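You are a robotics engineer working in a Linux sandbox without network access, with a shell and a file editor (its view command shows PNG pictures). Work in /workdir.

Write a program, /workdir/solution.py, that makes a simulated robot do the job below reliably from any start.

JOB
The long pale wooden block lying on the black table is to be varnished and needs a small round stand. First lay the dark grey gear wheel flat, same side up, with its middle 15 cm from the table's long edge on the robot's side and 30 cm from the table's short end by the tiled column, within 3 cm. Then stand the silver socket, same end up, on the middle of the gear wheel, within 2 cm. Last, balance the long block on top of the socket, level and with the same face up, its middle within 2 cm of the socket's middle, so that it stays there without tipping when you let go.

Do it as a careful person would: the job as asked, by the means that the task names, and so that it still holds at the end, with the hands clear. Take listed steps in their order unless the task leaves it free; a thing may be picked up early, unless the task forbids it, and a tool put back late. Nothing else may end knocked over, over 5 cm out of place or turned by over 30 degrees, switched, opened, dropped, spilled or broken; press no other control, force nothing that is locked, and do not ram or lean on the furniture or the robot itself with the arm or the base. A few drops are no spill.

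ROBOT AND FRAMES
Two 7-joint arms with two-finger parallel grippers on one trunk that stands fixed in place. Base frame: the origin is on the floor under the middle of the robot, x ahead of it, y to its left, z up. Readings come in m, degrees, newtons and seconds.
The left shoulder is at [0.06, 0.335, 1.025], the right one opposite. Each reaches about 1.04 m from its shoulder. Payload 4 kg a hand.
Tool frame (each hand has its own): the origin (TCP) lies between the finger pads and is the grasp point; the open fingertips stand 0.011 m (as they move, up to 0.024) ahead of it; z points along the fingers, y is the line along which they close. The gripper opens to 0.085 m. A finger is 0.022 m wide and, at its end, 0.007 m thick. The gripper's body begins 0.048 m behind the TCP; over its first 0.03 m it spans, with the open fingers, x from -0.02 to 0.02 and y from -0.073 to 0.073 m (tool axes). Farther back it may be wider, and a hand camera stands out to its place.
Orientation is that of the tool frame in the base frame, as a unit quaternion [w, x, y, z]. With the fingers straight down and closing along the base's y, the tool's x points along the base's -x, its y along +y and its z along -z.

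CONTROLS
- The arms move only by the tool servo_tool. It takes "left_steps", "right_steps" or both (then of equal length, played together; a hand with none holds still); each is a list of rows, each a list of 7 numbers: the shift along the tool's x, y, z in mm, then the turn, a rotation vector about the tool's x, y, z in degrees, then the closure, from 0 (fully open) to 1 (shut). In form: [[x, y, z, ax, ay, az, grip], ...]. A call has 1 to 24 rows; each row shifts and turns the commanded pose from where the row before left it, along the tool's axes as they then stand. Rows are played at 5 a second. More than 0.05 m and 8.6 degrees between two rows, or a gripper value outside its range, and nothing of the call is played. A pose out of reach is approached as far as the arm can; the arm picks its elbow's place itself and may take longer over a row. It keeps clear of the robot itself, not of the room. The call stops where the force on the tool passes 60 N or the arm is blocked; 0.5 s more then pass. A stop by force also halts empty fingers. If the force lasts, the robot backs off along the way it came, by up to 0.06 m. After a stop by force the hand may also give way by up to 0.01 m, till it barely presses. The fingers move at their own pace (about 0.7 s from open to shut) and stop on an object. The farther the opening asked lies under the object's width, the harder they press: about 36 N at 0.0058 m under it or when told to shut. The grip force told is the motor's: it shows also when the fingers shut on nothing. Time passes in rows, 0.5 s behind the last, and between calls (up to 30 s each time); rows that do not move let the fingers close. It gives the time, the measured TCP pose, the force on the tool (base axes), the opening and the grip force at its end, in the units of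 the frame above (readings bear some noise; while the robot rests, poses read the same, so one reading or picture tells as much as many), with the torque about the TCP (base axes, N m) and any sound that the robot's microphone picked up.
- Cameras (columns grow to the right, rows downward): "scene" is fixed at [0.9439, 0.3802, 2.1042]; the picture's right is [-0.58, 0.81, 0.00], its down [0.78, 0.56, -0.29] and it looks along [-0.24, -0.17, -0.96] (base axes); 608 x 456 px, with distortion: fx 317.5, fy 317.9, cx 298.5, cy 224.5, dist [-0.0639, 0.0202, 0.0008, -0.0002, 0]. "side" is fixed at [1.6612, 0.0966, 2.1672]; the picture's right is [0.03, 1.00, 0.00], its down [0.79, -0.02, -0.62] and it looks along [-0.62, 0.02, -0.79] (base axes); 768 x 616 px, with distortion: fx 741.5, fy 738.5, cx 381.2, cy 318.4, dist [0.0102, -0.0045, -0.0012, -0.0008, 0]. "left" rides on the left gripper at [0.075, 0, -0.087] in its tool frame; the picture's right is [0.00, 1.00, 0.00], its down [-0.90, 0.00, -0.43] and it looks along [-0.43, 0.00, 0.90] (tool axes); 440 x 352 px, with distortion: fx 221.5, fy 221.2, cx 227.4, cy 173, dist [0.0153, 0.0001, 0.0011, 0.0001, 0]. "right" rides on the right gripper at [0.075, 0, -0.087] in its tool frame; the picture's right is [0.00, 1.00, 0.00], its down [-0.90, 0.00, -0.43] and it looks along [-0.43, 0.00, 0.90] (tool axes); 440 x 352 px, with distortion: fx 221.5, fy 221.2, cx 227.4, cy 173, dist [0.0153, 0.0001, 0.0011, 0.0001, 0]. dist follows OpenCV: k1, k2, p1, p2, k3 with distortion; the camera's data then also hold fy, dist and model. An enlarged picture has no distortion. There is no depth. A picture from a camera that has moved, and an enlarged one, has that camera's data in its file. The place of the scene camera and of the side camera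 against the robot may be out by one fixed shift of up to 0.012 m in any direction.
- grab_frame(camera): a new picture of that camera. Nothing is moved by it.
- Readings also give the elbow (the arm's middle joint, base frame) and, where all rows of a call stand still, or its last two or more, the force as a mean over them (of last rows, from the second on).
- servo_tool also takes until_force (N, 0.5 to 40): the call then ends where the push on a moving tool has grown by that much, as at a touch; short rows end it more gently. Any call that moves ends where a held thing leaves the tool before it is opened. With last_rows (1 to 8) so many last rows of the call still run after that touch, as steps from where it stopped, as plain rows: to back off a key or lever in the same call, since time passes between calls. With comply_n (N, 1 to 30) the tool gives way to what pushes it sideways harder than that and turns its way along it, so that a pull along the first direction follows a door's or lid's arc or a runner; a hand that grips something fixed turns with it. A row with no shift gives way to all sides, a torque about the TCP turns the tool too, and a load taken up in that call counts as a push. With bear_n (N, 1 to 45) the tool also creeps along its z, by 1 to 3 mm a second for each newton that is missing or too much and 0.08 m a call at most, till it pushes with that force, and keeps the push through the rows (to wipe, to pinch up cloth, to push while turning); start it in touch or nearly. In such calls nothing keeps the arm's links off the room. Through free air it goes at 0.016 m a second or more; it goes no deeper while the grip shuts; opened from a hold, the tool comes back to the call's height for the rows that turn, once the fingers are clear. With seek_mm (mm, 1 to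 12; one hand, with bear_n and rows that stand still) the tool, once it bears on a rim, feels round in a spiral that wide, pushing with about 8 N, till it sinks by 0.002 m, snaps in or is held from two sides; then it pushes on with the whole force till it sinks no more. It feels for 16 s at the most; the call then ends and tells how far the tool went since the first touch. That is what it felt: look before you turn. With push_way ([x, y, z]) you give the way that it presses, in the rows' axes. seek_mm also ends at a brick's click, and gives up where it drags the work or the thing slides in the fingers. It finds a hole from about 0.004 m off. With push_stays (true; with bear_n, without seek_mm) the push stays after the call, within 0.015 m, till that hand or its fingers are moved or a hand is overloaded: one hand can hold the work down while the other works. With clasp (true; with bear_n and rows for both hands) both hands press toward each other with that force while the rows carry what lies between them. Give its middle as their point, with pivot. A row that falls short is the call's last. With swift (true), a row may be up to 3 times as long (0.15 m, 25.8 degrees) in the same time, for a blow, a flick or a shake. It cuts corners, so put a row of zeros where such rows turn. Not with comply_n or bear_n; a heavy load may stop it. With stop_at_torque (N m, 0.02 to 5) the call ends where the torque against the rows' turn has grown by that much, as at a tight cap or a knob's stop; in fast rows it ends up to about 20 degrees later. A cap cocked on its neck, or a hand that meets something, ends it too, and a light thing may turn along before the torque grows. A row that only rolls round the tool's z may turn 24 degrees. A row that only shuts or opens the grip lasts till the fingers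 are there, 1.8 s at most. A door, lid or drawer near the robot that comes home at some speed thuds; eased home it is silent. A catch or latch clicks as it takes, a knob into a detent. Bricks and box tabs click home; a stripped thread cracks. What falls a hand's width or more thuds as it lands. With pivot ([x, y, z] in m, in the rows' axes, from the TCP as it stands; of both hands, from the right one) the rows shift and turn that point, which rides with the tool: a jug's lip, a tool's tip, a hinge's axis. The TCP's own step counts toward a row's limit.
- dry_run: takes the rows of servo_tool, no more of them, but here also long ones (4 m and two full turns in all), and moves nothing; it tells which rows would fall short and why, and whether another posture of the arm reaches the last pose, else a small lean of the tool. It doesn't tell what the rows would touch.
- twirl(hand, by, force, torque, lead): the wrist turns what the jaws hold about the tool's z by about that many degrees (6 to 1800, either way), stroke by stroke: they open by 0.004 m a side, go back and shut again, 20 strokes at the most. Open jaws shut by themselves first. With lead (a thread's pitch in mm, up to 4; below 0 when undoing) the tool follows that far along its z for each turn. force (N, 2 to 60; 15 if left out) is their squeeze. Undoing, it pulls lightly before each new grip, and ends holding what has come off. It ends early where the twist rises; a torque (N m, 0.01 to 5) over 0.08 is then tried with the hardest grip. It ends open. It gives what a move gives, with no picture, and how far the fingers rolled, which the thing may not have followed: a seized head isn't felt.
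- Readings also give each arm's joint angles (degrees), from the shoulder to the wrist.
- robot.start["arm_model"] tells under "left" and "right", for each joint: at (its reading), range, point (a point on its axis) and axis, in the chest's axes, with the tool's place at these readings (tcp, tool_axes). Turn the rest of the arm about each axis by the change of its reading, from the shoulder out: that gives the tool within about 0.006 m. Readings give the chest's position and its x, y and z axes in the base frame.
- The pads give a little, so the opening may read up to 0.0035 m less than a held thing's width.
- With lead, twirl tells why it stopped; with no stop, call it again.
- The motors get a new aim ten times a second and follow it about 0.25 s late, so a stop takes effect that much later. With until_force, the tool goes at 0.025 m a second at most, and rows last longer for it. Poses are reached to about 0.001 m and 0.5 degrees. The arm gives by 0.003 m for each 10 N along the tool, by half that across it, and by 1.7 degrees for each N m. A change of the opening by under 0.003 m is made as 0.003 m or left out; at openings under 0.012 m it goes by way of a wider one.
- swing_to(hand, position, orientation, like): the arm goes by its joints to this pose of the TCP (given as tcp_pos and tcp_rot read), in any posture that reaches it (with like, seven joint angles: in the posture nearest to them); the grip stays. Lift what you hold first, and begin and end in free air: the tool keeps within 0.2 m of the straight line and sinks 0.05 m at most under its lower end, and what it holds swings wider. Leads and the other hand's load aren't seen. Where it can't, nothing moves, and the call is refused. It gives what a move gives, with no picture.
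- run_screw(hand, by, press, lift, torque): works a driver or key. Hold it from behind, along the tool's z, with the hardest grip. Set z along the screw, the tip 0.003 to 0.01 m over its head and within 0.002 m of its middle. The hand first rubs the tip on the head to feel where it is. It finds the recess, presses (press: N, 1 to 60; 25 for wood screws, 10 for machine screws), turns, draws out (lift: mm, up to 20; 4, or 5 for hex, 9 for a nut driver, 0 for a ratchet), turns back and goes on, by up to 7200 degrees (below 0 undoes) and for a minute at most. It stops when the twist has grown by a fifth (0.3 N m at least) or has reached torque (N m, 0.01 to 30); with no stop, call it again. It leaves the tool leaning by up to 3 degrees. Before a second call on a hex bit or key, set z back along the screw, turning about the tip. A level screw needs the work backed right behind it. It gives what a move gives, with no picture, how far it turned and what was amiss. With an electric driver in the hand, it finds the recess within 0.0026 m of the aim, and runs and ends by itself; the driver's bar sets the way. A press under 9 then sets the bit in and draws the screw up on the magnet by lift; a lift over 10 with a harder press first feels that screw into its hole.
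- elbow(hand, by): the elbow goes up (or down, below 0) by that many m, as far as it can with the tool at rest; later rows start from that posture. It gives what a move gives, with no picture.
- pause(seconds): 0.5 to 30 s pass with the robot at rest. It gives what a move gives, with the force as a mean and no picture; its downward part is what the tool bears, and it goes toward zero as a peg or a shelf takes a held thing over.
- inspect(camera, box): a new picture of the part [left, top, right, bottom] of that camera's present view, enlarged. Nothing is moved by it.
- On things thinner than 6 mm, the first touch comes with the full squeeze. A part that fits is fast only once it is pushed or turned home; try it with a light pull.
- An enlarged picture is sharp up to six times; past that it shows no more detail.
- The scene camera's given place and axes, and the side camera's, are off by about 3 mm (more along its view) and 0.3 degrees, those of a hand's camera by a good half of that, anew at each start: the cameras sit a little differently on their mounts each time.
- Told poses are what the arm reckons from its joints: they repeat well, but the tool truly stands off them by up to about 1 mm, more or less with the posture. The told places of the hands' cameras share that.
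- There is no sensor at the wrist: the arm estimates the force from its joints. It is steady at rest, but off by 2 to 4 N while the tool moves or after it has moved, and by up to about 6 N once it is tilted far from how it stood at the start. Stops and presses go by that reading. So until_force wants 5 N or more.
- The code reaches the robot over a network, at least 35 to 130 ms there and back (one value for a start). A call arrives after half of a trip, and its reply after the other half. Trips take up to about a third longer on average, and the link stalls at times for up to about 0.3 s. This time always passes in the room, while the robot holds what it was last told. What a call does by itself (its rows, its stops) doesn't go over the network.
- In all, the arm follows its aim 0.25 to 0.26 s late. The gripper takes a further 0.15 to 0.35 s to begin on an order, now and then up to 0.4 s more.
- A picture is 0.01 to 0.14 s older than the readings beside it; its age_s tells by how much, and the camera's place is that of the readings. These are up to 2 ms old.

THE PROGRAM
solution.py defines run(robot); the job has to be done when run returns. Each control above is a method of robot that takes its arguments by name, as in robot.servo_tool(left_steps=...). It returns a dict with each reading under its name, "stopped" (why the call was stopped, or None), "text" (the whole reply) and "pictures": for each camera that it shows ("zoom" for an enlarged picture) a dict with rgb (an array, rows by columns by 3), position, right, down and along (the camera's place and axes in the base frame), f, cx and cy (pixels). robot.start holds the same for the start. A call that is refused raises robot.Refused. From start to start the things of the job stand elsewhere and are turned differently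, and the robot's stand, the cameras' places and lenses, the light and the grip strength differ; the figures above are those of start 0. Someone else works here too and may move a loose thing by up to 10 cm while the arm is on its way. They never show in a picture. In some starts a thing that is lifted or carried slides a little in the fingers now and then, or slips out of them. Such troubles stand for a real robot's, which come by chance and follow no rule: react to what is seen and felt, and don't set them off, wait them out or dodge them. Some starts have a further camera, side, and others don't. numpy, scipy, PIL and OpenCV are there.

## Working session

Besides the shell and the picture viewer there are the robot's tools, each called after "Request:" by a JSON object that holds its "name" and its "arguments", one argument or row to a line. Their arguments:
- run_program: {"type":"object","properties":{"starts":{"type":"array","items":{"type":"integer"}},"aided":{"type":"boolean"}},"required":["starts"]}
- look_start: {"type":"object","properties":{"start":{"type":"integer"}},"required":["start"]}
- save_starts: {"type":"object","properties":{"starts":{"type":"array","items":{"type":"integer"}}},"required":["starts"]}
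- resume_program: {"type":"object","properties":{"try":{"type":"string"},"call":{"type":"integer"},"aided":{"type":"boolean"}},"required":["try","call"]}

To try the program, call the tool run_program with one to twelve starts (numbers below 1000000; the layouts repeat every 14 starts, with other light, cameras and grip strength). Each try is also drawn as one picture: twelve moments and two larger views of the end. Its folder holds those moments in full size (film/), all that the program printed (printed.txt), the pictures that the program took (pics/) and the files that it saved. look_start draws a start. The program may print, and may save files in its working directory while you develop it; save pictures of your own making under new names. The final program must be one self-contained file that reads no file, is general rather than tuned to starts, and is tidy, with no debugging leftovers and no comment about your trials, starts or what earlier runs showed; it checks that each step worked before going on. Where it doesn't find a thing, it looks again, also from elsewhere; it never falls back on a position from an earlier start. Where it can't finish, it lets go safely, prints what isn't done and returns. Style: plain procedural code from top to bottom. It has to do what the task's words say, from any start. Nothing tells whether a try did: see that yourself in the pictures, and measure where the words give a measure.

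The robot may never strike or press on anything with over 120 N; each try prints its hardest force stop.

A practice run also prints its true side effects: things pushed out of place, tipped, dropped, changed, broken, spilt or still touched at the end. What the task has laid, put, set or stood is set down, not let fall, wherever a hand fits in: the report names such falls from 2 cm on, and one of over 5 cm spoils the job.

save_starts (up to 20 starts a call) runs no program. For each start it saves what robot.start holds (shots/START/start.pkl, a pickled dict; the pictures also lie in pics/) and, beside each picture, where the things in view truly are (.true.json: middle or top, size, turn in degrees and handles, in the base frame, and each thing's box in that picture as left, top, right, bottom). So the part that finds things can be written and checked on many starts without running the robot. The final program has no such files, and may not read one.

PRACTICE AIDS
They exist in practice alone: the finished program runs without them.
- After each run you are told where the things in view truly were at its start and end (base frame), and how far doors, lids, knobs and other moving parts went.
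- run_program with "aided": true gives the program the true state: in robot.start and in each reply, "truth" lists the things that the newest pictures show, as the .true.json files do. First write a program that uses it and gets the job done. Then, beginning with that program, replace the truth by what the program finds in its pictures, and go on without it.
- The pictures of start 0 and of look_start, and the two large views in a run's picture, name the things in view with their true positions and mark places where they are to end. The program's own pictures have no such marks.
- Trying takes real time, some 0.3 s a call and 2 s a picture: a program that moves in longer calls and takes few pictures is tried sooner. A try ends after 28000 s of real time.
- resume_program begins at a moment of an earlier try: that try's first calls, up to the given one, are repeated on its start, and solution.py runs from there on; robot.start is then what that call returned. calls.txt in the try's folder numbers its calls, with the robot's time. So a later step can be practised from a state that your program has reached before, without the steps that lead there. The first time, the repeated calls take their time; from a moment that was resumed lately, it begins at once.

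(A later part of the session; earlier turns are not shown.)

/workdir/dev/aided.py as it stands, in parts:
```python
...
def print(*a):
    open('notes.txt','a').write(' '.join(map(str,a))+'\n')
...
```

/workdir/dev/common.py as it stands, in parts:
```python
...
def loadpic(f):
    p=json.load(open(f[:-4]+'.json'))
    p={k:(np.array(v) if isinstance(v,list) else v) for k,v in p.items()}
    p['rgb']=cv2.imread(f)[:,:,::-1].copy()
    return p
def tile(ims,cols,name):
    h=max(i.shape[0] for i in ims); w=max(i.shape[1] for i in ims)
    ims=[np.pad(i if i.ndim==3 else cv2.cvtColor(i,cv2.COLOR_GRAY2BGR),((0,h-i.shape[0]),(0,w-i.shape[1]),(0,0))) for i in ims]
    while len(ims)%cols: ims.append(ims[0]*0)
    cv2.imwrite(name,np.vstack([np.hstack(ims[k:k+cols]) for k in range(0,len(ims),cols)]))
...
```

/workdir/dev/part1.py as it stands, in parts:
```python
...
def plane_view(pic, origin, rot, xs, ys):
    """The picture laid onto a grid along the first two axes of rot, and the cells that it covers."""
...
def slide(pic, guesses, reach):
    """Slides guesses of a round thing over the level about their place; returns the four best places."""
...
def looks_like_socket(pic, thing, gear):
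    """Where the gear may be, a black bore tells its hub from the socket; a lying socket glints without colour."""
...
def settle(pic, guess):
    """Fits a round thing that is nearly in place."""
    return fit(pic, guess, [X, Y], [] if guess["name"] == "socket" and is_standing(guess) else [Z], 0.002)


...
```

```bash
cd /workdir; grep -v "  fit\|(call.*grab\|(call.*inspect" runs/014_start133/notes.txt | awk '($1>40 && $1<125) || $1>176' | cut -c1-300 | grep -v "confirm\|settle" | head -150
```

```text
  41.3     - follow(right, [[0.6246 -0.3399 0.8681 -20. 15.]], 0.0150) = None at [0.6243 -0.3398 0.8674 -20. 15.1] w=0.0851 F=[0.0, 0.1, 0.6] J=[2, 36, 0, 94, 10, 37, -30] psi=1 lb=37 [0.0s]
  44.0     - follow(right, [[0.6372 -0.3443 0.8198 -20. 15.]], 0.0050) = None at [0.6379 -0.3449 0.8196 -20.1 15.1] w=0.0851 F=[-0.8, 0.8, 0.9] J=[1, 42, 0, 93, 10, 31, -29] psi=1 lb=31 [0.0s]
  45.8     - set_opening(right, 0.0000) = None w=0.0799 [0.0s]
  45.8   < close_in() = True  [0.1s]
  45.8 < pick_up() = plan(right gear goal=True open=0.085 grasp=[0.6367 -0.3444 0.8198 -20. 15.] place=[0.6402 -0.1264 0.8198 10. 15.] cost=3.9 off=[-0.0022 0. 0.0064])  [0.9s]
  45.8 > deliver(plan(right gear goal=True open=0.085 grasp=[0.6367 -0.3444 0.8198 -20. 15.] place=[0.6402 -0.1264 0.8198 10. 15.] cost=3.9 off=[-0.0022 0. 0.0064]))
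  45.8   > set_down(plan(right gear goal=True open=0.085 grasp=[0.6367 -0.3444 0.8198 -20. 15.] place=[0.6402 -0.1264 0.8198 10. 15.] cost=3.9 off=[-0.0022 0. 0.0064]))
  45.8       (call 30 stopped: stopped in row 5 (right hand): the held thing left the tool; the commanded pose is now the measured one | )
  48.2     - follow(right, route13 [0.6377 -0.345 0.8398 -20.1 15.1]..[0.6402 -0.1264 0.8398 10. 15.] zmax 0.840 zmin 0.840, 0.0210) = stopped in row 5 (right hand): the held thing left the tool at [0.6411 -0.2863 0.8513 -11.7 16.] w=0.0132 F=[0.3, -1.8, 4.6] J=[6, 39, -2, 92, 12, 35, -28] psi=2 lb=
  48.2   < set_down() = False  [0.4s]
  48.2   > let_go(right)
  49.0     - set_opening(right, 0.0000) = None w=0.0000 [0.0s]
  50.4     - follow(right, [[0.6253 -0.2789 0.9089 -11.3 15.9]], 0.0150) = None at [0.6234 -0.2809 0.9039 -11.4 15.4] w=0.0000 F=[-0.5, 0.1, 0.6] J=[6, 33, -3, 91, 10, 42, -26] psi=2 lb=41 [0.0s]
  52.1     - set_opening(right, 0.0850) = None w=0.0851 [0.0s]
  52.1   < let_go() = None  [0.0s]
  52.1 < deliver() = None  [0.4s]
  52.1 > survey()
  53.3   - follow(right, [[0.624 -0.2812 0.98 -11.4 15.4]]) = None at [0.6232 -0.2815 0.9809 -11.5 15.5] w=0.0851 F=[0.1, -0.2, 1.6] J=[5, 28, -4, 84, 9, 54, -24] psi=3 lb=53 [0.0s]
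  55.5   - follow(right, [[0.4 -0.335 1.06 0. 0.]], 0.0400) = None at [0.3999 -0.3356 1.0593 -0.3433 0.2285] w=0.0851 F=[-0.3, 2.0, 0.4] J=[-7, 5, -6, 99, 0, 76, 0] psi=1 lb=76 [0.0s]
  55.5   - ease_posture(right) = None  [0.0s]
  55.5   - find_gear([0.6408 -0.2862 0.813], 0.1700) = gear([0.6604 -0.2891 0.813] hd -1.7 up [0. 0. 1.] match=0.68 outline=1.00 details=1.00)  [0.1s]
  55.5 < survey() = None sander([0.8836 0.1581 0.8175] hd 88.0 up [0. 0. 1.] match=0.95); block([0.6656 0.1001 0.825] hd 87.6 up [0. 0. 1.] match=0.95 outline=0.93 details=0.70); gear([0.6604 -0.2891 0.813] hd -1.7 up [0. 0. 1.] match=0.68 outline=1.00 details=1.00); socket([0.7892 -0.1325 0.819] hd
  55.5 > pick_up(gear)
  55.5   - choose_plan(gear) = plan(right gear goal=True open=0.085 grasp=[0.6604 -0.2891 0.8174 0. 0.] place=[0.6398 -0.1264 0.8174 20. 0.] cost=2.8 off=[0. 0. 0.0044])  [0.4s]
  59.3   - follow(right, [[0.3999 -0.3356 1.0593 -0.3433 0.2285], [0.6604 -0.2891 0.98 0. 0.], [0.6604 -0.2891 0.9174 0. 0.]], 0.0350) = None at [0.6604 -0.2875 0.9165 0.2292 -0.1146] w=0.0851 F=[-3.1, -1.3, 1.8] J=[2, 46, -5, 61, 4, 73, -6] psi=5 lb=73 [0.0s]
  59.3   > look_again(gear)
  59.3     - find_gear([0.6604 -0.2891 0.813], 0.0300) = gear([0.6589 -0.2899 0.813] hd -1.5 up [0. 0. 1.] match=0.71 outline=1.00 details=1.00)  [0.0s]
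  59.3   < look_again() = True  [0.1s]
  59.3   - choose_plan(gear) = plan(right gear goal=True open=0.085 grasp=[0.6589 -0.2899 0.8174 0. 0.] place=[0.6398 -0.1264 0.8174 20. 0.] cost=2.8 off=[0. 0. 0.0044])  [0.4s]
  59.3   > close_in(plan(right gear goal=True open=0.085 grasp=[0.6589 -0.2899 0.8174 0. 0.] place=[0.6398 -0.1264 0.8174 20. 0.] cost=2.8 off=[0. 0. 0.0044]))
  61.4     - follow(right, [[0.6589 -0.2899 0.8674 0. 0.]], 0.0150) = None at [0.6585 -0.2901 0.8668 0.2292 -0.1146] w=0.0851 F=[0.3, 0.2, 2.1] J=[1, 48, -6, 66, 5, 66, -7] psi=6 lb=66 [0.0s]
  64.1     - follow(right, [[0.659 -0.2894 0.8174 0. 0.]], 0.0050) = None at [0.6594 -0.2893 0.8179 -0.3438 -0.1146] w=0.0851 F=[0.6, 1.1, 0.2] J=[1, 52, -6, 68, 5, 60, -8] psi=6 lb=60 [0.0s]
  65.9     - set_opening(right, 0.0000) = None w=0.0799 [0.0s]
  65.9   < close_in() = True  [0.1s]
  65.9 < pick_up() = plan(right gear goal=True open=0.085 grasp=[0.6589 -0.2899 0.8174 0. 0.] place=[0.6398 -0.1264 0.8174 20. 0.] cost=2.8 off=[0. 0. 0.0044])  [1.0s]
  65.9 > deliver(plan(right gear goal=True open=0.085 grasp=[0.6589 -0.2899 0.8174 0. 0.] place=[0.6398 -0.1264 0.8174 20. 0.] cost=2.8 off=[0. 0. 0.0044]))
  65.9   > set_down(plan(right gear goal=True open=0.085 grasp=[0.6589 -0.2899 0.8174 0. 0.] place=[0.6398 -0.1264 0.8174 20. 0.] cost=2.8 off=[0. 0. 0.0044]))
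  65.9       (call 48 stopped: stopped in row 5 (right hand): the held thing left the tool; the commanded pose is now the measured one | )
  68.2     - follow(right, route11 [0.6596 -0.2893 0.8374 -0.3437 -0.1142]..[0.6398 -0.1264 0.8374 20. 0.] zmax 0.837 zmin 0.837, 0.0210) = stopped in row 5 (right hand): the held thing left the tool at [0.6522 -0.246 0.8502 5.7 0.6636] w=0.0000 F=[-0.2, 3.1, 7.6] J=[5, 49, -7, 68, 6, 62, -7] psi=6 
  68.2   < set_down() = False  [0.4s]
  68.2   > let_go(right)
  68.9     - set_opening(right, 0.0000) = None w=0.0000 [0.0s]
  68.9       (call 50 stopped: stopped in row 3 (right hand): the held thing left the tool; the commanded pose is now the measured one | )
  69.9     - follow(right, [[0.6515 -0.2461 0.9102 5.7 0.6693]], 0.0150) = stopped in row 3 (right hand): the held thing left the tool at [0.6497 -0.2483 0.8745 5.2 0.3331] w=0.0000 F=[1.1, 0.0, 0.7] J=[4, 47, -7, 67, 6, 66, -6] psi=6 lb=66 [0.0s]
  71.7     - set_opening(right, 0.0850) = None w=0.0851 [0.0s]
  71.7   < let_go() = None  [0.0s]
  71.7 < deliver() = None  [0.4s]
  71.7 > survey()
  73.0   - follow(right, [[0.6499 -0.2483 0.98 5.2 0.3331]]) = None at [0.6495 -0.248 0.9805 5.2 0.4476] w=0.0851 F=[1.8, -1.4, -0.3] J=[5, 42, -7, 56, 5, 81, -6] psi=6 lb=81 [0.0s]
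  75.2   - follow(right, [[0.4 -0.335 1.06 0. 0.]], 0.0400) = None at [0.4003 -0.3358 1.0601 0.1144 -0.1144] w=0.0851 F=[1.2, 1.6, 2.3] J=[-7, 5, -6, 99, 0, 76, 1] psi=1 lb=76 [0.0s]
  75.2   - ease_posture(right) = None  [0.0s]
  75.2   - find_gear([0.6523 -0.246 0.813], 0.1700) = gear([0.6658 -0.2561 0.813] hd 11.8 up [0. 0. 1.] match=0.88 outline=1.00 details=0.97)  [0.1s]
  75.2 < survey() = None sander([0.8836 0.1581 0.8175] hd 88.0 up [0. 0. 1.] match=0.95); block([0.6656 0.1001 0.825] hd 87.6 up [0. 0. 1.] match=0.95 outline=0.93 details=0.70); gear([0.6658 -0.2561 0.813] hd 11.8 up [0. 0. 1.] match=0.88 outline=1.00 details=0.97); socket([0.7892 -0.1325 0.819] hd
  75.2 > pick_up(gear)
  75.2   - choose_plan(gear) = plan(right gear goal=True open=0.085 grasp=[0.6658 -0.2561 0.8174 10. 0.] place=[0.6398 -0.1264 0.8174 20. 0.] cost=2.6 off=[0. 0. 0.0044])  [0.4s]
  79.3   - follow(right, [[0.4003 -0.3358 1.0601 0.1144 -0.1144], [0.6658 -0.2561 0.98 10. 0.], [0.6658 -0.2561 0.9174 10. 0.]], 0.0350) = None at [0.6661 -0.256 0.9175 9.8 0.] w=0.0851 F=[0.0, 1.9, 1.9] J=[4, 47, -7, 58, 5, 75, 0] psi=7 lb=74 [0.0s]
  79.3   > look_again(gear)
  79.3     - find_gear([0.6658 -0.2561 0.813], 0.0300) = gear([0.6643 -0.2566 0.813] hd 11.9 up [0. 0. 1.] match=0.86 outline=1.00 details=1.00)  [0.0s]
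  79.3   < look_again() = True  [0.1s]
  79.3   - choose_plan(gear) = plan(right gear goal=True open=0.085 grasp=[0.6643 -0.2566 0.8174 10. 0.] place=[0.6398 -0.1264 0.8174 20. 0.] cost=2.6 off=[0. 0. 0.0044])  [0.4s]
  79.3   > close_in(plan(right gear goal=True open=0.085 grasp=[0.6643 -0.2566 0.8174 10. 0.] place=[0.6398 -0.1264 0.8174 20. 0.] cost=2.6 off=[0. 0. 0.0044]))
  81.3     - follow(right, [[0.6643 -0.2566 0.8674 10. 0.]], 0.0150) = None at [0.6643 -0.2568 0.8672 10.3 -0.1141] w=0.0851 F=[0.0, -0.3, 0.4] J=[4, 50, -7, 63, 6, 67, 0] psi=6 lb=67 [0.0s]
  84.0     - follow(right, [[0.6643 -0.2563 0.8174 10. 0.]], 0.0050) = None at [0.6642 -0.2569 0.8169 9.8 -0.1142] w=0.0851 F=[1.0, 0.3, 2.2] J=[4, 53, -6, 66, 6, 61, -1] psi=6 lb=61 [0.0s]
  85.8     - set_opening(right, 0.0000) = None w=0.0792 [0.0s]
  85.8   < close_in() = True  [0.1s]
  85.8 < pick_up() = plan(right gear goal=True open=0.085 grasp=[0.6643 -0.2566 0.8174 10. 0.] place=[0.6398 -0.1264 0.8174 20. 0.] cost=2.6 off=[0. 0. 0.0044])  [1.0s]
  85.8 > deliver(plan(right gear goal=True open=0.085 grasp=[0.6643 -0.2566 0.8174 10. 0.] place=[0.6398 -0.1264 0.8174 20. 0.] cost=2.6 off=[0. 0. 0.0044]))
  85.8   > set_down(plan(right gear goal=True open=0.085 grasp=[0.6643 -0.2566 0.8174 10. 0.] place=[0.6398 -0.1264 0.8174 20. 0.] cost=2.6 off=[0. 0. 0.0044]))
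  85.8       (call 66 stopped: stopped in row 4 (right hand): the held thing left the tool; the commanded pose is now the measured one | )
  88.0     - follow(right, route9 [0.6643 -0.2564 0.8374 9.8 -0.1142]..[0.6398 -0.1264 0.8374 20. 0.] zmax 0.837 zmin 0.837, 0.0210) = stopped in row 4 (right hand): the held thing left the tool at [0.6592 -0.2092 0.8505 13.6 0.5554] w=0.0020 F=[-1.5, 3.9, 5.0] J=[8, 51, -7, 65, 6, 64, -2] psi=7 lb=
  88.0   < set_down() = False  [0.4s]
  88.0   > let_go(right)
  88.8     - set_opening(right, 0.0000) = None w=0.0000 [0.0s]
  88.8       (call 68 stopped: stopped in row 3 (right hand): the held thing left the tool; the commanded pose is now the measured one | )
  89.7     - follow(right, [[0.6595 -0.2118 0.9101 13.4 0.6427]], 0.0150) = stopped in row 3 (right hand): the held thing left the tool at [0.658 -0.2127 0.8777 13.4 0.415] w=0.0000 F=[-1.7, -1.9, -1.0] J=[8, 49, -7, 63, 6, 68, -2] psi=6 lb=68 [0.0s]
  91.3     - set_opening(right, 0.0850) = None w=0.0851 [0.0s]
  91.3   < let_go() = None  [0.0s]
  91.3 < deliver() = None  [0.4s]
  91.3 > survey()
  92.7   - follow(right, [[0.658 -0.2125 0.98 13.4 0.3012]]) = None at [0.6574 -0.2126 0.9799 13.4 0.5691] w=0.0851 F=[0.0, 2.3, -0.4] J=[8, 44, -7, 52, 5, 83, 0] psi=7 lb=83 [0.0s]
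  95.0   - follow(right, [[0.4 -0.335 1.06 0. 0.]], 0.0400) = None at [0.3997 -0.3346 1.0613 -0.115 -0.2294] w=0.0851 F=[0.7, -0.6, 1.7] J=[-5, 5, -4, 99, 0, 77, 1] psi=1 lb=77 [0.0s]
  95.0   - ease_posture(right) = None  [0.0s]
  95.0   - find_gear([0.6592 -0.2092 0.813], 0.1700) = gear([0.6623 -0.2246 0.813] hd 0.3 up [0. 0. 1.] match=0.89 outline=1.00 details=0.97)  [0.1s]
  95.0 < survey() = None sander([0.8836 0.1581 0.8175] hd 88.0 up [0. 0. 1.] match=0.95); block([0.6656 0.1001 0.825] hd 87.6 up [0. 0. 1.] match=0.95 outline=0.93 details=0.70); gear([0.6623 -0.2246 0.813] hd 0.3 up [0. 0. 1.] match=0.89 outline=1.00 details=0.97); socket([0.7892 -0.1325 0.819] hd 
  95.0 > pick_up(gear)
  95.0   - choose_plan(gear) = plan(right gear goal=True open=0.085 grasp=[0.6623 -0.2246 0.8174 10. 0.] place=[0.6398 -0.1264 0.8174 20. 0.] cost=2.5 off=[0. 0. 0.0044])  [0.4s]
  99.1   - follow(right, [[0.3997 -0.3346 1.0613 -0.115 -0.2294], [0.6623 -0.2246 0.98 10. 0.], [0.6623 -0.2246 0.9174 10. 0.]], 0.0350) = None at [0.6631 -0.2246 0.9172 10.1 -0.0202] w=0.0851 F=[0.4, -0.1, 2.1] J=[7, 48, -6, 58, 5, 75, -2] psi=6 lb=75 [0.0s]
  99.1   > look_again(gear)
  99.1     - find_gear([0.6623 -0.2246 0.813], 0.0300) = gear([0.6605 -0.2247 0.813] hd 0.6 up [0. 0. 1.] match=0.89 outline=1.00 details=1.00)  [0.0s]
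  99.1   < look_again() = True  [0.1s]
  99.1   - choose_plan(gear) = plan(right gear goal=True open=0.085 grasp=[0.6605 -0.2247 0.8174 10. 0.] place=[0.6398 -0.1264 0.8174 20. 0.] cost=2.5 off=[0. 0. 0.0044])  [0.4s]
  99.1   > close_in(plan(right gear goal=True open=0.085 grasp=[0.6605 -0.2247 0.8174 10. 0.] place=[0.6398 -0.1264 0.8174 20. 0.] cost=2.5 off=[0. 0. 0.0044]))
 101.1     - follow(right, [[0.6605 -0.2247 0.8674 10. 0.]], 0.0150) = None at [0.6608 -0.225 0.8668 10.1 -0.0202] w=0.0851 F=[3.4, 1.3, 2.0] J=[7, 50, -6, 63, 5, 67, -3] psi=6 lb=67 [0.0s]
 103.8     - follow(right, [[0.6607 -0.2249 0.8174 10. 0.]], 0.0050) = None at [0.6604 -0.2251 0.818 10.1 0.2485] w=0.0851 F=[0.4, 0.8, 1.2] J=[7, 53, -6, 66, 5, 61, -3] psi=6 lb=61 [0.0s]
 105.6     - set_opening(right, 0.0000) = None w=0.0792 [0.0s]
 105.6   < close_in() = True  [0.1s]
 105.6 < pick_up() = plan(right gear goal=True open=0.085 grasp=[0.6605 -0.2247 0.8174 10. 0.] place=[0.6398 -0.1264 0.8174 20. 0.] cost=2.5 off=[0. 0. 0.0044])  [1.0s]
 105.6 > deliver(plan(right gear goal=True open=0.085 grasp=[0.6605 -0.2247 0.8174 10. 0.] place=[0.6398 -0.1264 0.8174 20. 0.] cost=2.5 off=[0. 0. 0.0044]))
 105.6   > set_down(plan(right gear goal=True open=0.085 grasp=[0.6605 -0.2247 0.8174 10. 0.] place=[0.6398 -0.1264 0.8174 20. 0.] cost=2.5 off=[0. 0. 0.0044]))
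 105.6       (call 84 stopped: stopped in row 7 (right hand): the held thing left the tool; the commanded pose is now the measured one | )
 108.7     - follow(right, route7 [0.6605 -0.2251 0.8374 9.8 0.2479]..[0.6398 -0.1264 0.8374 20. 0.] zmax 0.837 zmin 0.837, 0.0210) = stopped in row 7 (right hand): the held thing left the tool at [0.6407 -0.1206 0.8504 20.5 0.4103] w=0.0026 F=[-2.9, 4.0, 18.2] J=[16, 52, -7, 62, 7, 66, -3] psi=7 lb
 108.7   < set_down() = False  [0.3s]
 108.7   > let_go(right)
 109.5     - set_opening(right, 0.0000) = None w=0.0000 [0.0s]
 109.5       (call 86 stopped: stopped in row 3 (right hand): the held thing left the tool; the commanded pose is now the measured one | )
 110.4     - follow(right, [[0.6429 -0.1245 0.91 20. 0.1658]], 0.0150) = stopped in row 3 (right hand): the held thing left the tool at [0.6411 -0.1258 0.8752 20. -0.1327] w=0.0000 F=[2.4, 0.0, 0.0] J=[16, 50, -8, 60, 6, 70, -3] psi=7 lb=70 [0.0s]
 112.2     - set_opening(right, 0.0850) = None w=0.0848 [0.0s]
 112.2   < let_go() = None  [0.0s]
 112.2 < deliver() = None  [0.3s]
 112.2 > survey()
 113.6   - follow(right, [[0.6412 -0.1258 0.98 20. -0.2456]]) = None at [0.6406 -0.1251 0.9799 20. -0.2456] w=0.0848 F=[1.3, 0.7, 0.6] J=[16, 46, -8, 49, 6, 85, -2] psi=7 lb=86 [0.0s]
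 116.0   - follow(right, [[0.4 -0.335 1.06 0. 0.]], 0.0400) = None at [0.3996 -0.336 1.0597 0.2309 0.5736] w=0.0848 F=[-0.2, 2.6, 0.6] J=[-3, 4, -2, 100, 0, 76, 2] psi=0 lb=76 [0.0s]
 116.0   - ease_posture(right) = None  [0.0s]
 116.0   - find_gear([0.6407 -0.1206 0.813], 0.1700) = gear([0.6488 -0.1395 0.813] hd 8.7 up [0. 0. 1.] match=0.78 outline=0.99 details=1.00)  [0.1s]
 116.0 < survey() = None sander([0.8836 0.1581 0.8175] hd 88.0 up [0. 0. 1.] match=0.95); block([0.6656 0.1001 0.825] hd 87.6 up [0. 0. 1.] match=0.95 outline=0.93 details=0.70); gear([0.6488 -0.1395 0.813] hd 8.7 up [0. 0. 1.] match=0.78 outline=0.99 details=1.00); socket([0.7892 -0.1325 0.819] hd 
 116.0 > pick_up(gear)
 116.0   - choose_plan(gear) = plan(right gear goal=True open=0.085 grasp=[0.6488 -0.1395 0.8174 20. 0.] place=[0.6398 -0.1264 0.8174 20. 0.] cost=2.1 off=[0. 0. 0.0044])  [0.5s]
 120.4   - follow(right, [[0.3996 -0.336 1.0597 0.2309 0.5736], [0.6488 -0.1395 0.98 20. 0.], [0.6488 -0.1395 0.9174 20. 0.]], 0.0350) = None at [0.6497 -0.1412 0.9155 19.6 -0.7168] w=0.0848 F=[0.2, -0.3, 3.0] J=[15, 49, -7, 55, 6, 77, -1] psi=7 lb=77 [0.0s]
 120.4   > look_again(gear)
 120.4     - find_gear([0.6488 -0.1395 0.813], 0.0300) = gear([0.6464 -0.1397 0.813] hd 9.0 up [0. 0. 1.] match=0.70 outline=1.00 details=1.00)  [0.0s]
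 120.4   < look_again() = True  [0.1s]
 120.4 < pick_up() = None  [0.6s]
 120.4 > survey()
 121.8   - follow(right, [[0.6497 -0.1412 0.98 19.6 -0.7168]]) = None at [0.6485 -0.1415 0.9792 19.6 -0.6973] w=0.0848 F=[-0.7, 1.7, 1.6] J=[15, 47, -7, 47, 5, 87, -1] psi=7 lb=87 [0.0s]
 124.3   - follow(right, [[0.4 -0.335 1.06 0. 0.]], 0.0400) = None at [0.4007 -0.3356 1.0588 0.344 0.2295] w=0.0848 F=[0.0, 0.9, 1.4] J=[-3, 5, -2, 99, 0, 76, 2] psi=0 lb=76 [0.0s]
 124.3   - ease_posture(right) = None  [0.0s]
 124.3 < survey() = None sander([0.8836 0.1581 0.8175] hd 88.0 up [0. 0. 1.] match=0.95); block([0.6656 0.1001 0.825] hd 87.6 up [0. 0. 1.] match=0.95 outline=0.93 details=0.70); gear([0.6464 -0.1397 0.813] hd 9.0 up [0. 0. 1.] match=0.70 outline=1.00 details=1.00 measured=1.00); socket([0.7892 -0.1
 124.3 > pick_up(socket)
 124.3   - choose_plan(socket) = plan(right socket goal=True open=0.068 grasp=[0.7865 -0.1334 0.8305 20. 20.] place=[0.6438 -0.1407 0.8565 20. 20.] cost=3.5 off=[-0.0013 0. 0.0117])  [0.4s]
 176.6     - follow(left, route9 [0.69 -0.0354 0.9211 -50.1 20.1]..[0.6598 -0.1611 0.9401 -50. 15.] zmax 0.940 zmin 0.921, 0.0210) = None at [0.66 -0.1605 0.9414 -50. 14.9] w=0.0601 F=[0.7, 0.8, -3.4] J=[37, 67, -10, 14, 6, 84, 11] psi=-16 lb=87 [0.0s]
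 176.6       (call 144 stopped: stopped in row 15 (left hand): the force on the tool changed by as much as was asked; the commanded pose now lies on the row's line, as far along as the tool got | )
 180.2     - follow(left, [[0.6598 -0.1611 0.9051 -50. 15.]], 0.0015) = hand): the force on the tool changed by as much as was asked at [0.66 -0.1595 0.9244 -50. 14.9] w=0.0601 F=[0.8, -0.9, 1.0] J=[36, 66, -10, 20, 6, 80, 10] psi=-14 lb=81 [0.0s]
 180.2   < set_down() = True  [0.3s]
 182.3   - set_opening(left, 0.0850) = None w=0.0851 [0.0s]
 186.3   - follow(left, [[0.6515 -0.1512 0.9684 -50. 15.], [0.5871 -0.0971 1.0992 -50. 15.]], 0.0120) = None at [0.5877 -0.0979 1.1 -50. 15.4] w=0.0851 F=[0.6, -0.5, 0.4] J=[34, 45, -11, 32, 6, 88, 9] psi=-11 lb=89 [0.0s]
 186.3   > look_again(block)
 186.3     - find_block([0.6463 -0.1432 0.8942], 0.1400) = None  [0.2s]
 186.3   < look_again() = False  [0.2s]
 186.3 < deliver() = None  [1.0s]
 186.3 > survey()
 187.3   - follow(left, [[0.5877 -0.0979 1.1 -50. 15.4]]) = None at [0.5876 -0.098 1.0994 -50. 15.3] w=0.0851 F=[0.7, -0.1, 0.8] J=[34, 45, -11, 32, 6, 88, 9] psi=-12 lb=89 [0.0s]
 191.6   - follow(left, [[0.3937 0.4 1.06 0. 0.]], 0.0400) = None at [0.3931 0.3994 1.0627 0. 0.] w=0.0851 F=[0.6, -0.3, 0.1] J=[-4, 4, 9, 99, -1, 77, 13] psi=1 lb=77 [0.0s]
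 191.6   - ease_posture(left) = None  [0.0s]
 191.6   - find_block([0.7536 0.1681 0.8], 0.5500) = block([0.624 -0.1586 0.825] hd 131.2 up [0. 0. 1.] match=0.88 outline=0.85 details=0.47)  [0.2s]
 191.6 < survey() = None sander([0.8836 0.1581 0.8175] hd 88.0 up [0. 0. 1.] match=0.95); gear([0.6463 -0.139 0.813] hd 9.1 up [0. 0. 1.] match=0.67 outline=1.00 details=0.99 measured=1.00); socket([0.6462 -0.1448 0.845] hd 0.0 up [0. 0. 1.] match=0.79 outline=0.98 details=0.98 measured=1.00); block
 191.6 > pick_up(block)
 191.6   - choose_plan(block) = None  [0.2s]
 191.6   > search_with_hands(block, [[0.624 -0.1586 0.825]])
 195.8     - follow(right, [[0.4014 -0.3343 1.0603 -0.2292 -0.2292], [0.656 -0.1586 1.053 0. 10.], [0.656 -0.1586 1.053 0. 10.]], 0.0350) = None at [0.655 -0.1588 1.0538 -0.1042 10.] w=0.0851 F=[1.4, 1.2, 1.1] J=[17, 37, -2, 53, 4, 80, -18] psi=3 lb=80 [0.0s]
 195.8     - find_block([0.624 -0.1586 0.825], 0.1900) = block([0.6469 -0.142 0.889] hd 130.2 up [0. 0. 1.] match=0.84 outline=0.96 details=0.55)  [0.2s]
```

```bash
cd /workdir; sed -n 20,62p runs/014_start133/calls.txt | tr '\n' ';'; echo; cat dev/exp2.py; grep -v "  fit\|(call.*grab\|(call.*inspect" runs/014_start124/notes.txt | awk '($1>104 && $1<142)' | cut -c1-300 | head -60
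```

```text
20 36.0 s inspect;21 36.2 s inspect;22 39.4 s servo_tool;23 39.4 s grab_frame;24 39.5 s inspect;25 41.3 s servo_tool;26 41.4 s grab_frame;27 44.0 s servo_tool;28 44.1 s grab_frame;29 45.8 s servo_tool;30 48.2 s servo_tool;31 49.0 s servo_tool;32 50.4 s servo_tool;33 52.1 s servo_tool;34 53.3 s servo_tool;35 55.5 s servo_tool;36 55.5 s grab_frame;37 55.6 s inspect;38 55.7 s inspect;39 56.0 s inspect;40 59.3 s servo_tool;41 59.4 s grab_frame;42 59.5 s inspect;43 61.4 s servo_tool;44 61.5 s grab_frame;45 64.1 s servo_tool;46 64.2 s grab_frame;47 65.9 s servo_tool;48 68.2 s servo_tool;49 68.9 s servo_tool;50 69.9 s servo_tool;51 71.7 s servo_tool;52 73.0 s servo_tool;53 75.2 s servo_tool;54 75.2 s grab_frame;55 75.4 s inspect;56 75.5 s inspect;57 75.7 s inspect;58 79.3 s servo_tool;59 79.4 s grab_frame;60 79.5 s inspect;61 81.3 s servo_tool;62 81.3 s grab_frame;

def _run(robot):
    r=robot.pause(seconds=0.5)
    st=dict(reading=r,pose={},opening={'right':0.085,'left':0.085},working='right',table=dict(corner=np.array([0.485,-0.38,0.8]),rot=np.eye(3)))
    note_pose(st,'right',0)
    park(robot,st)
 105.4   - follow(left, [[0.3937 0.4002 1.0606 0.0003 0.1146], [0.6854 0.1928 1.0152 -92.1 0.], [0.6854 0.1928 1.0152 -92.1 0.]], 0.0350) = None at [0.6854 0.1928 1.0157 -91.9 -0.] w=0.0853 F=[-0.3, 0.0, -1.3] J=[6, 53, -25, 31, 20, 98, 73] psi=-24 lb=97 [0.0s]
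 105.4   > look_again(block)
 105.4     - find_block([0.7008 0.2095 0.825], 0.1400) = block([0.7013 0.2063 0.825] hd 88.1 up [0. 0. 1.] match=0.92 outline=0.97 details=0.96)  [0.2s]
 105.4   < look_again() = True  [0.2s]
 105.4   - choose_plan(block) = plan(left block goal=True open=0.085 grasp=[0.7013 0.2063 0.8352 -91.9 0.] place=[0.5888 0.0776 0.8992 -50. 0.] cost=3.4 off=[0. 0. 0.0102])  [0.2s]
 105.4   > close_in(plan(left block goal=True open=0.085 grasp=[0.7013 0.2063 0.8352 -91.9 0.] place=[0.5888 0.0776 0.8992 -50. 0.] cost=3.4 off=[0. 0. 0.0102]))
 107.9     - follow(left, [[0.7013 0.2063 0.9152 -91.9 0.]], 0.0150) = None at [0.7017 0.2062 0.9149 -91.8 -0.] w=0.0853 F=[-0.6, 0.3, -1.8] J=[3, 56, -24, 43, 20, 83, 72] psi=-22 lb=82 [0.0s]
 107.9     - confirm(block([0.7013 0.2063 0.825] hd 88.1 up [0. 0. 1.] match=0.92 outline=0.97 details=0.96 measured=1.00), 0.0100) = block([0.7013 0.2096 0.825] hd 88.1 up [0. 0. 1.] match=0.92 outline=0.96 details=0.96 measured=1.00)  [0.0s]
 111.7     - follow(left, [[0.7013 0.2063 0.8352 -91.9 0.]], 0.0050) = None at [0.7016 0.2057 0.8346 -91.8 -0.] w=0.0853 F=[-0.3, 0.6, -1.3] J=[2, 60, -23, 51, 21, 72, 71] psi=-22 lb=71 [0.0s]
 111.7     - confirm(block([0.7013 0.2063 0.825] hd 88.1 up [0. 0. 1.] match=0.92 outline=0.97 details=0.96 measured=1.00), 0.0120) = block([0.7012 0.2063 0.825] hd 87.5 up [0. 0. 1.] match=0.92 outline=0.91 details=0.00 measured=1.00)  [0.0s]
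 111.7     - lengthwise_shift(left, block([0.7013 0.2063 0.825] hd 88.1 up [0. 0. 1.] match=0.92 outline=0.97 details=0.96 measured=1.00)) = 0.0020  [0.0s]
 113.7     - set_opening(left, 0.0000) = None w=0.0601 [0.0s]
 113.7   < close_in() = True  [0.1s]
 113.7 < pick_up() = plan(left block goal=True open=0.085 grasp=[0.7013 0.2063 0.8352 -91.9 0.] place=[0.5888 0.0776 0.8992 -50. 0.] cost=3.4 off=[0. 0. 0.0102])  [0.8s]
 113.7 > deliver(plan(left block goal=True open=0.085 grasp=[0.7013 0.2063 0.8352 -91.9 0.] place=[0.5888 0.0776 0.8992 -50. 0.] cost=3.4 off=[0. 0. 0.0102]))
 113.7   > line_up(plan(left block goal=True open=0.085 grasp=[0.7013 0.2063 0.8352 -91.9 0.] place=[0.5888 0.0776 0.8992 -50. 0.] cost=3.4 off=[0. 0. 0.0102]))
 117.0     - follow(left, route9 [0.7012 0.2057 0.8552 -92.3 -0.]..[0.6332 0.1802 0.9192 -50. 0.] zmax 0.919 zmin 0.855, 0.0210) = None at [0.6342 0.1804 0.9189 -50.1 0.2077] w=0.0601 F=[0.6, 0.9, -5.2] J=[7, 45, -16, 64, 12, 72, 28] psi=-13 lb=72 [0.0s]
 117.0     > look_again(socket)
 117.0       - find_socket([0.5888 0.0776 0.845], 0.0300) = socket([0.5894 0.0777 0.845] hd 0.0 up [0.92 0.38 0.] match=0.56 outline=0.64 details=0.67)  [0.2s]
 117.0     < look_again() = True  [0.2s]
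 117.0   < line_up() = False  [0.5s]
 117.0   > set_down(plan(left block goal=True open=0.085 grasp=[0.7013 0.2063 0.8352 -91.9 0.] place=[0.6684 0.2352 0.8352 -50. 0.] cost=3.4 off=[0. 0. 0.0102]))
 120.6     - follow(left, route7 [0.6342 0.1804 0.9189 -50.1 0.2077]..[0.6684 0.2352 0.8553 -50. 0.] zmax 0.919 zmin 0.855, 0.0210) = None at [0.6673 0.2353 0.8549 -49.8 -0.3044] w=0.0601 F=[1.4, 0.8, -5.5] J=[2, 52, -14, 62, 13, 68, 33] psi=-13 lb=67 [0.0s]
 120.6       (call 88 stopped: stopped in row 15 (left hand): the force on the tool changed by as much as was asked; the commanded pose now lies on the row's line, as far along as the tool got | )
 124.1     - follow(left, [[0.6684 0.2352 0.8202 -50. 0.]], 0.0015) = hand): the force on the tool changed by as much as was asked at [0.6672 0.2348 0.8388 -49.7 -0.2158] w=0.0601 F=[0.0, 0.1, -2.5] J=[2, 53, -14, 63, 13, 66, 33] psi=-13 lb=65 [0.0s]
 124.1   < set_down() = True  [0.3s]
 125.5   - set_opening(left, 0.0850) = None w=0.0853 [0.0s]
 129.0   - follow(left, [[0.6684 0.2352 0.8852 -50. 0.], [0.6812 0.2199 1.0152 -50. 0.]], 0.0120) = None at [0.6804 0.2205 1.0155 -50.3 0.4637] w=0.0853 F=[0.1, -0.7, -2.5] J=[5, 49, -15, 38, 11, 94, 36] psi=-14 lb=94 [0.0s]
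 129.0   > look_again(block)
 129.0     - find_block([0.6672 0.2348 0.8286], 0.1400) = block([0.6676 0.235 0.825] hd 130.6 up [0. 0. 1.] match=0.92 outline=0.96 details=0.96)  [0.2s]
 129.0   < look_again() = True  [0.2s]
 129.0 < deliver() = None  [1.1s]
 129.0 > survey()
 130.0   - follow(left, [[0.6804 0.2205 1.0155 -50.3 0.4637]]) = None at [0.6804 0.2208 1.015 -50.3 0.4637] w=0.0853 F=[0.0, -0.5, -1.7] J=[5, 49, -15, 38, 11, 94, 36] psi=-14 lb=93 [0.0s]
 132.5   - follow(left, [[0.3937 0.4 1.06 0. 0.]], 0.0400) = None at [0.3938 0.4006 1.062 0.1144 -0.2291] w=0.0853 F=[0.8, -0.2, -1.5] J=[-16, 5, -4, 98, 0, 77, 12] psi=-1 lb=77 [0.0s]
 132.5   - ease_posture(left) = None  [0.0s]
 132.5   - confirm(block([0.6676 0.235 0.825] hd 130.6 up [0. 0. 1.] match=0.92 outline=0.96 details=0.96 measured=1.00), 0.0150) = block([0.6663 0.2368 0.825] hd 130.5 up [0. 0. 1.] match=0.92 outline=0.97 details=0.96 measured=1.00)  [0.0s]
 132.5     settle gear([0.5892 0.0796 0.813] hd 4.4 up [0. 0. 1.] match=0.77 outline=1.00 details=0.70 measured=1.00)
 132.5   - confirm(gear([0.5885 0.0758 0.813] hd 4.5 up [0. 0. 1.] match=0.86 outline=1.00 details=0.99 measured=1.00), 0.0150) = gear([0.5892 0.0796 0.813] hd 4.4 up [0. 0. 1.] match=0.77 outline=1.00 details=0.70 measured=1.00)  [0.0s]
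 132.5     settle socket([0.5926 0.0816 0.845] hd 0.0 up [0.93 0.36 0.] match=0.36 outline=0.50 details=0.00 measured=1.00)
 132.5   - confirm(socket([0.5894 0.0777 0.845] hd 0.0 up [0.92 0.38 0.] match=0.56 outline=0.64 details=0.67 measured=1.00), 0.0150) = None  [0.0s]
 132.5   - find_socket([0.5894 0.0777 0.845], 0.1700) = socket([0.5898 0.0807 0.845] hd 0.0 up [0. 0. 1.] match=0.78 outline=0.91 details=0.96)  [0.1s]
 132.5 < survey() = None sander([0.8297 0.3605 0.8175] hd 92.0 up [0. 0. 1.] match=0.97); block([0.6676 0.235 0.825] hd 130.6 up [0. 0. 1.] match=0.92 outline=0.96 details=0.96 measured=1.00); gear([0.5885 0.0758 0.813] hd 4.5 up [0. 0. 1.] match=0.86 outline=1.00 details=0.99 measured=1.00); socket
 132.5 > pick_up(socket)
 132.5   - choose_plan(socket) = plan(left socket goal=True open=0.068 grasp=[0.5898 0.0807 0.8541 -30. 0.] place=[0.5885 0.0758 0.8541 -30. 0.] cost=1.2 off=[0. 0. 0.0091])  [0.9s]
 137.2   - follow(left, [[0.3938 0.4006 1.062 0.1144 -0.2291], [0.5898 0.0807 0.98 -30. 0.], [0.5898 0.0807 0.9541 -30. 0.]], 0.0350) = None at [0.5891 0.0795 0.9538 -30.3 -0.1107] w=0.0684 F=[-0.7, -0.8, -2.3] J=[18, 43, -15, 62, 10, 77, -2] psi=-12 lb=77 [0.0s]
 137.2   > look_again(socket)
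 137.2     - find_socket([0.5898 0.0807 0.845], 0.0300) = socket([0.589 0.0765 0.845] hd 0.0 up [0. 0. 1.] match=0.75 outline=0.98 details=0.75)  [0.0s]
 137.2   < look_again() = True  [0.0s]
 137.2 < pick_up() = None  [0.9s]
 137.2 > survey()
 138.1   - follow(left, [[0.5891 0.0795 0.98 -30.3 -0.1107]]) = None at [0.5895 0.0795 0.979 -30.3 -0.0807] w=0.0684 F=[0.9, 0.0, -2.8] J=[18, 42, -15, 58, 10, 81, -1] psi=-12 lb=81 [0.0s]
 141.4   - follow(left, [[0.3937 0.4 1.06 0. 0.]], 0.0400) = None at [0.3934 0.3991 1.0611 0. 0.1146] w=0.0853 F=[-0.9, -0.2, -2.0] J=[-16, 5, -4, 99, 0, 76, 11] psi=-1 lb=76 [0.0s]
 141.4   - ease_posture(left) = None  [0.0s]
 141.4   - confirm(block([0.6676 0.235 0.825] hd 130.6 up [0. 0. 1.] match=0.92 outline=0.96 details=0.96 measured=1.00), 0.0150) = block([0.6663 0.2367 0.825] hd 130.4 up [0. 0. 1.] match=0.92 outline=0.97 details=0.96 measured=1.00)  [0.0s]
 141.4     settle gear([0.5892 0.0796 0.813] hd 4.4 up [0. 0. 1.] match=0.77 outline=1.00 details=0.72 measured=1.00)
 141.4   - confirm(gear([0.5885 0.0758 0.813] hd 4.5 up [0. 0. 1.] match=0.86 outline=1.00 details=0.99 measured=1.00), 0.0150) = gear([0.5892 0.0796 0.813] hd 4.4 up [0. 0. 1.] match=0.77 outline=1.00 details=0.72 measured=1.00)  [0.0s]
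 141.4     settle socket([0.5897 0.0806 0.845] hd 0.0 up [0. 0. 1.] match=0.78 outline=0.90 details=0.98 measured=1.00)
 141.4   - confirm(socket([0.589 0.0765 0.845] hd 0.0 up [0. 0. 1.] match=0.75 outline=0.98 details=0.75 measured=1.00), 0.0150) = socket([0.5897 0.0806 0.845] hd 0.0 up [0. 0. 1.] match=0.78 outline=0.90 details=0.98 measured=1.00)  [0.0s]
 141.4 < survey() = None sander([0.8297 0.3605 0.8175] hd 92.0 up [0. 0. 1.] match=0.97); block([0.6676 0.235 0.825] hd 130.6 up [0. 0. 1.] match=0.92 outline=0.96 details=0.96 measured=1.00); gear([0.5885 0.0758 0.813] hd 4.5 up [0. 0. 1.] match=0.86 outline=1.00 details=0.99 measured=1.00); socket
```

```bash
cd /workdir; awk '($1>116 && $1<118)' runs/014_start124/notes.txt | grep "(call"; ls runs/014_start124/pics | grep png | tr '\n' ' '; grep -h -A4 "> line_up(plan(.* block" runs/01[134]_*/notes.txt | grep "find_socket" | cut -c1-200;  grep -h -A6 "> line_up(plan(.* block" runs/01[134]_*/notes.txt | grep "find_socket" | sed 's/.*= socket//' | cut -c1-200
```

```text
 117.0         (call 85 grab_frame {'camera': 'left'})
 117.0         (call 86 inspect {'camera': 'left', 'box': [178, 16, 440, 199]})
000_left.png 000_right.png 000_scene.png 000_side.png 011_scene.png 012_side.png 014_right.png 017_scene.png 018_zoom.png 019_zoom.png 020_zoom.png 021_zoom.png 022_zoom.png 023_zoom.png 024_zoom.png 025_zoom.png 028_right.png 029_zoom.png 031_right.png 033_right.png 043_right.png 044_zoom.png 051_scene.png 052_zoom.png 053_zoom.png 056_left.png 057_zoom.png 059_left.png 060_zoom.png 062_left.png 063_zoom.png 068_left.png 069_zoom.png 070_left.png 071_zoom.png 077_left.png 078_zoom.png 085_scene.png 086_zoom.png 087_zoom.png 089_left.png 092_left.png 094_left.png 095_scene.png 096_zoom.png 099_left.png 100_zoom.png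 107_left.png 110_scene.png 111_zoom.png 112_zoom.png 113_zoom.png 115_left.png 116_zoom.png 120_scene.png 121_zoom.png 122_zoom.png 124_left.png 126_left.png 129_left.png 130_scene.png 131_zoom.png 134_left.png 135_zoom.png 136_left.png 137_scene.png 138_zoom.png 144_left.png 147_scene.png ([0.6899 -0.1842 0.845] hd 0.0 up [0. 0. 1.] match=0.71 outline=0.99 details=0.91)  [0.0s]
([0.6379 -0.0719 0.845] hd 0.0 up [0. 0. 1.] match=0.91 outline=0.99 details=0.99)  [0.0s]
([0.6376 -0.0722 0.845] hd 0.0 up [0. 0. 1.] match=0.91 outline=0.97 details=0.99)  [0.0s]
([0.6402 -0.077 0.845] hd 0.0 up [0. 0. 1.] match=0.88 outline=1.00 details=0.99)  [0.0s]
([0.6882 -0.0781 0.845] hd 0.0 up [0. 0. 1.] match=0.81 outline=0.97 details=0.98)  [0.0s]
([0.5879 0.0706 0.845] hd 0.0 up [0. 0. 1.] match=0.61 outline=0.84 details=0.88)  [0.0s]
([0.6892 -0.1763 0.845] hd 0.0 up [0. 0. 1.] match=0.76 outline=0.99 details=0.89)  [0.0s]
([0.6893 -0.1775 0.845] hd 0.0 up [0. 0. 1.] match=0.66 outline=0.87 details=0.87)  [0.0s]
([0.6901 -0.1362 0.845] hd 0.0 up [0. 0. 1.] match=0.79 outline=0.99 details=0.95)  [0.0s]
([0.6878 -0.1279 0.845] hd 0.0 up [0. 0. 1.] match=0.93 outline=1.00 details=0.99)  [0.0s]
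([0.6877 -0.1272 0.845] hd 0.0 up [0. 0. 1.] match=0.80 outline=0.99 details=0.92)  [0.0s]
([0.6876 -0.1794 0.845] hd 0.0 up [0. 0. 1.] match=0.83 outline=1.00 details=0.92)  [0.0s]
([0.6907 -0.0795 0.845] hd 0.0 up [0. 0. 1.] match=0.88 outline=0.99 details=0.98)  [0.0s]
([0.6383 -0.0768 0.845] hd 0.0 up [0. 0. 1.] match=0.90 outline=0.97 details=0.99)  [0.0s]
([0.6382 -0.129 0.845] hd 0.0 up [0. 0. 1.] match=0.85 outline=0.98 details=0.98)  [0.0s]
([0.6362 -0.0755 0.845] hd 0.0 up [0. 0. 1.] match=0.76 outline=0.99 details=0.93)  [0.0s]
([0.6853 -0.0769 0.845] hd 0.0 up [0. 0. 1.] match=0.90 outline=0.99 details=0.99)  [0.0s]
([0.6395 -0.128 0.845] hd 0.0 up [0. 0. 1.] match=0.83 outline=0.99 details=0.98)  [0.0s]
([0.6419 -0.1289 0.845] hd 0.0 up [0. 0. 1.] match=0.86 outline=0.96 details=0.94)  [0.0s]
([0.6362 -0.1272 0.845] hd 0.0 up [0. 0. 1.] match=0.79 outline=0.99 details=0.90)  [0.0s]
([0.5894 0.0777 0.845] hd 0.0 up [0.92 0.38 0.] match=0.56 outline=0.64 details=0.67)  [0.2s]
([0.5883 0.0755 0.845] hd 0.0 up [0. 0. 1.] match=0.84 outline=0.92 details=0.99)  [0.0s]
([0.6901 -0.1788 0.845] hd 0.0 up [0. 0. 1.] match=0.78 outline=0.99 details=0.89)  [0.0s]
([0.6874 -0.13 0.845] hd 0.0 up [0. 0. 1.] match=0.89 outline=0.99 details=0.94)  [0.0s]
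([0.6362 -0.1267 0.845] hd 0.0 up [0. 0. 1.] match=0.79 outline=0.94 details=0.94)  [0.0s]
([0.6848 -0.1313 0.845] hd 0.0 up [0. 0. 1.] match=0.82 outline=0.96 details=0.94)  [0.0s]
([0.6851 -0.1784 0.845] hd 0.0 up [0. 0. 1.] match=0.74 outline=0.99 details=0.93)  [0.0s]
([0.6905 -0.0782 0.845] hd 0.0 up [0. 0. 1.] match=0.93 outline=1.00 details=0.99)  [0.0s]
([0.6369 -0.0795 0.845] hd 0.0 up [0. 0. 1.] match=0.87 outline=0.98 details=0.96)  [0.0s]
([0.6462 -0.1448 0.845] hd 0.0 up [0. 0. 1.] match=0.79 outline=0.98 details=0.98)  [0.0s]
```

```bash
cd /workdir/dev; python3 - <<'E'
from common import *
from part1 import *
R='/workdir/runs/014_start124/pics/'
tile([cv2.imread(R+f) for f in ['099_left.png','100_zoom.png','134_left.png','135_zoom.png']],2,'out/s124.png')
p=loadpic(R+'100_zoom.png')
for q in slide(p,[dict(name='socket',pos=np.array([0.5888,0.0776,0.845]),rot=np.eye(3))],0.03):
    q=settle(p,q); print(q['pos'],q['match'],q['outline'],q['details'],looks_like_socket(p,q,None))
    axis = np.arange(-0.032, 0.0321, 0.002)
    view = plane_view(p, q["pos"] + 0.019 * Z, np.eye(3), axis, axis)[0]
    radius = np.hypot(axis[:, None], axis)
    view = view - np.median(view[radius > 0.028], 0); print(np.median(view[radius<0.007]))
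E
```

```text
[0.58872916 0.07634865 0.845     ] 0.891216 0.9820402145385743 0.9947715759277344 False
-0.5000987
[0.61204382 0.09057072 0.845     ] 0.47168392 0.45801520347595215 0.553258228302002 True
-0.45496988
[0.60289788 0.08135502 0.845     ] 0.29460168 0.5225114822387695 0.6488556385040283 True
0.1356206
[0.61777736 0.05631904 0.845     ] 0.14132144 0.14459598064422607 0.29193592071533203 True
0.59726214
```

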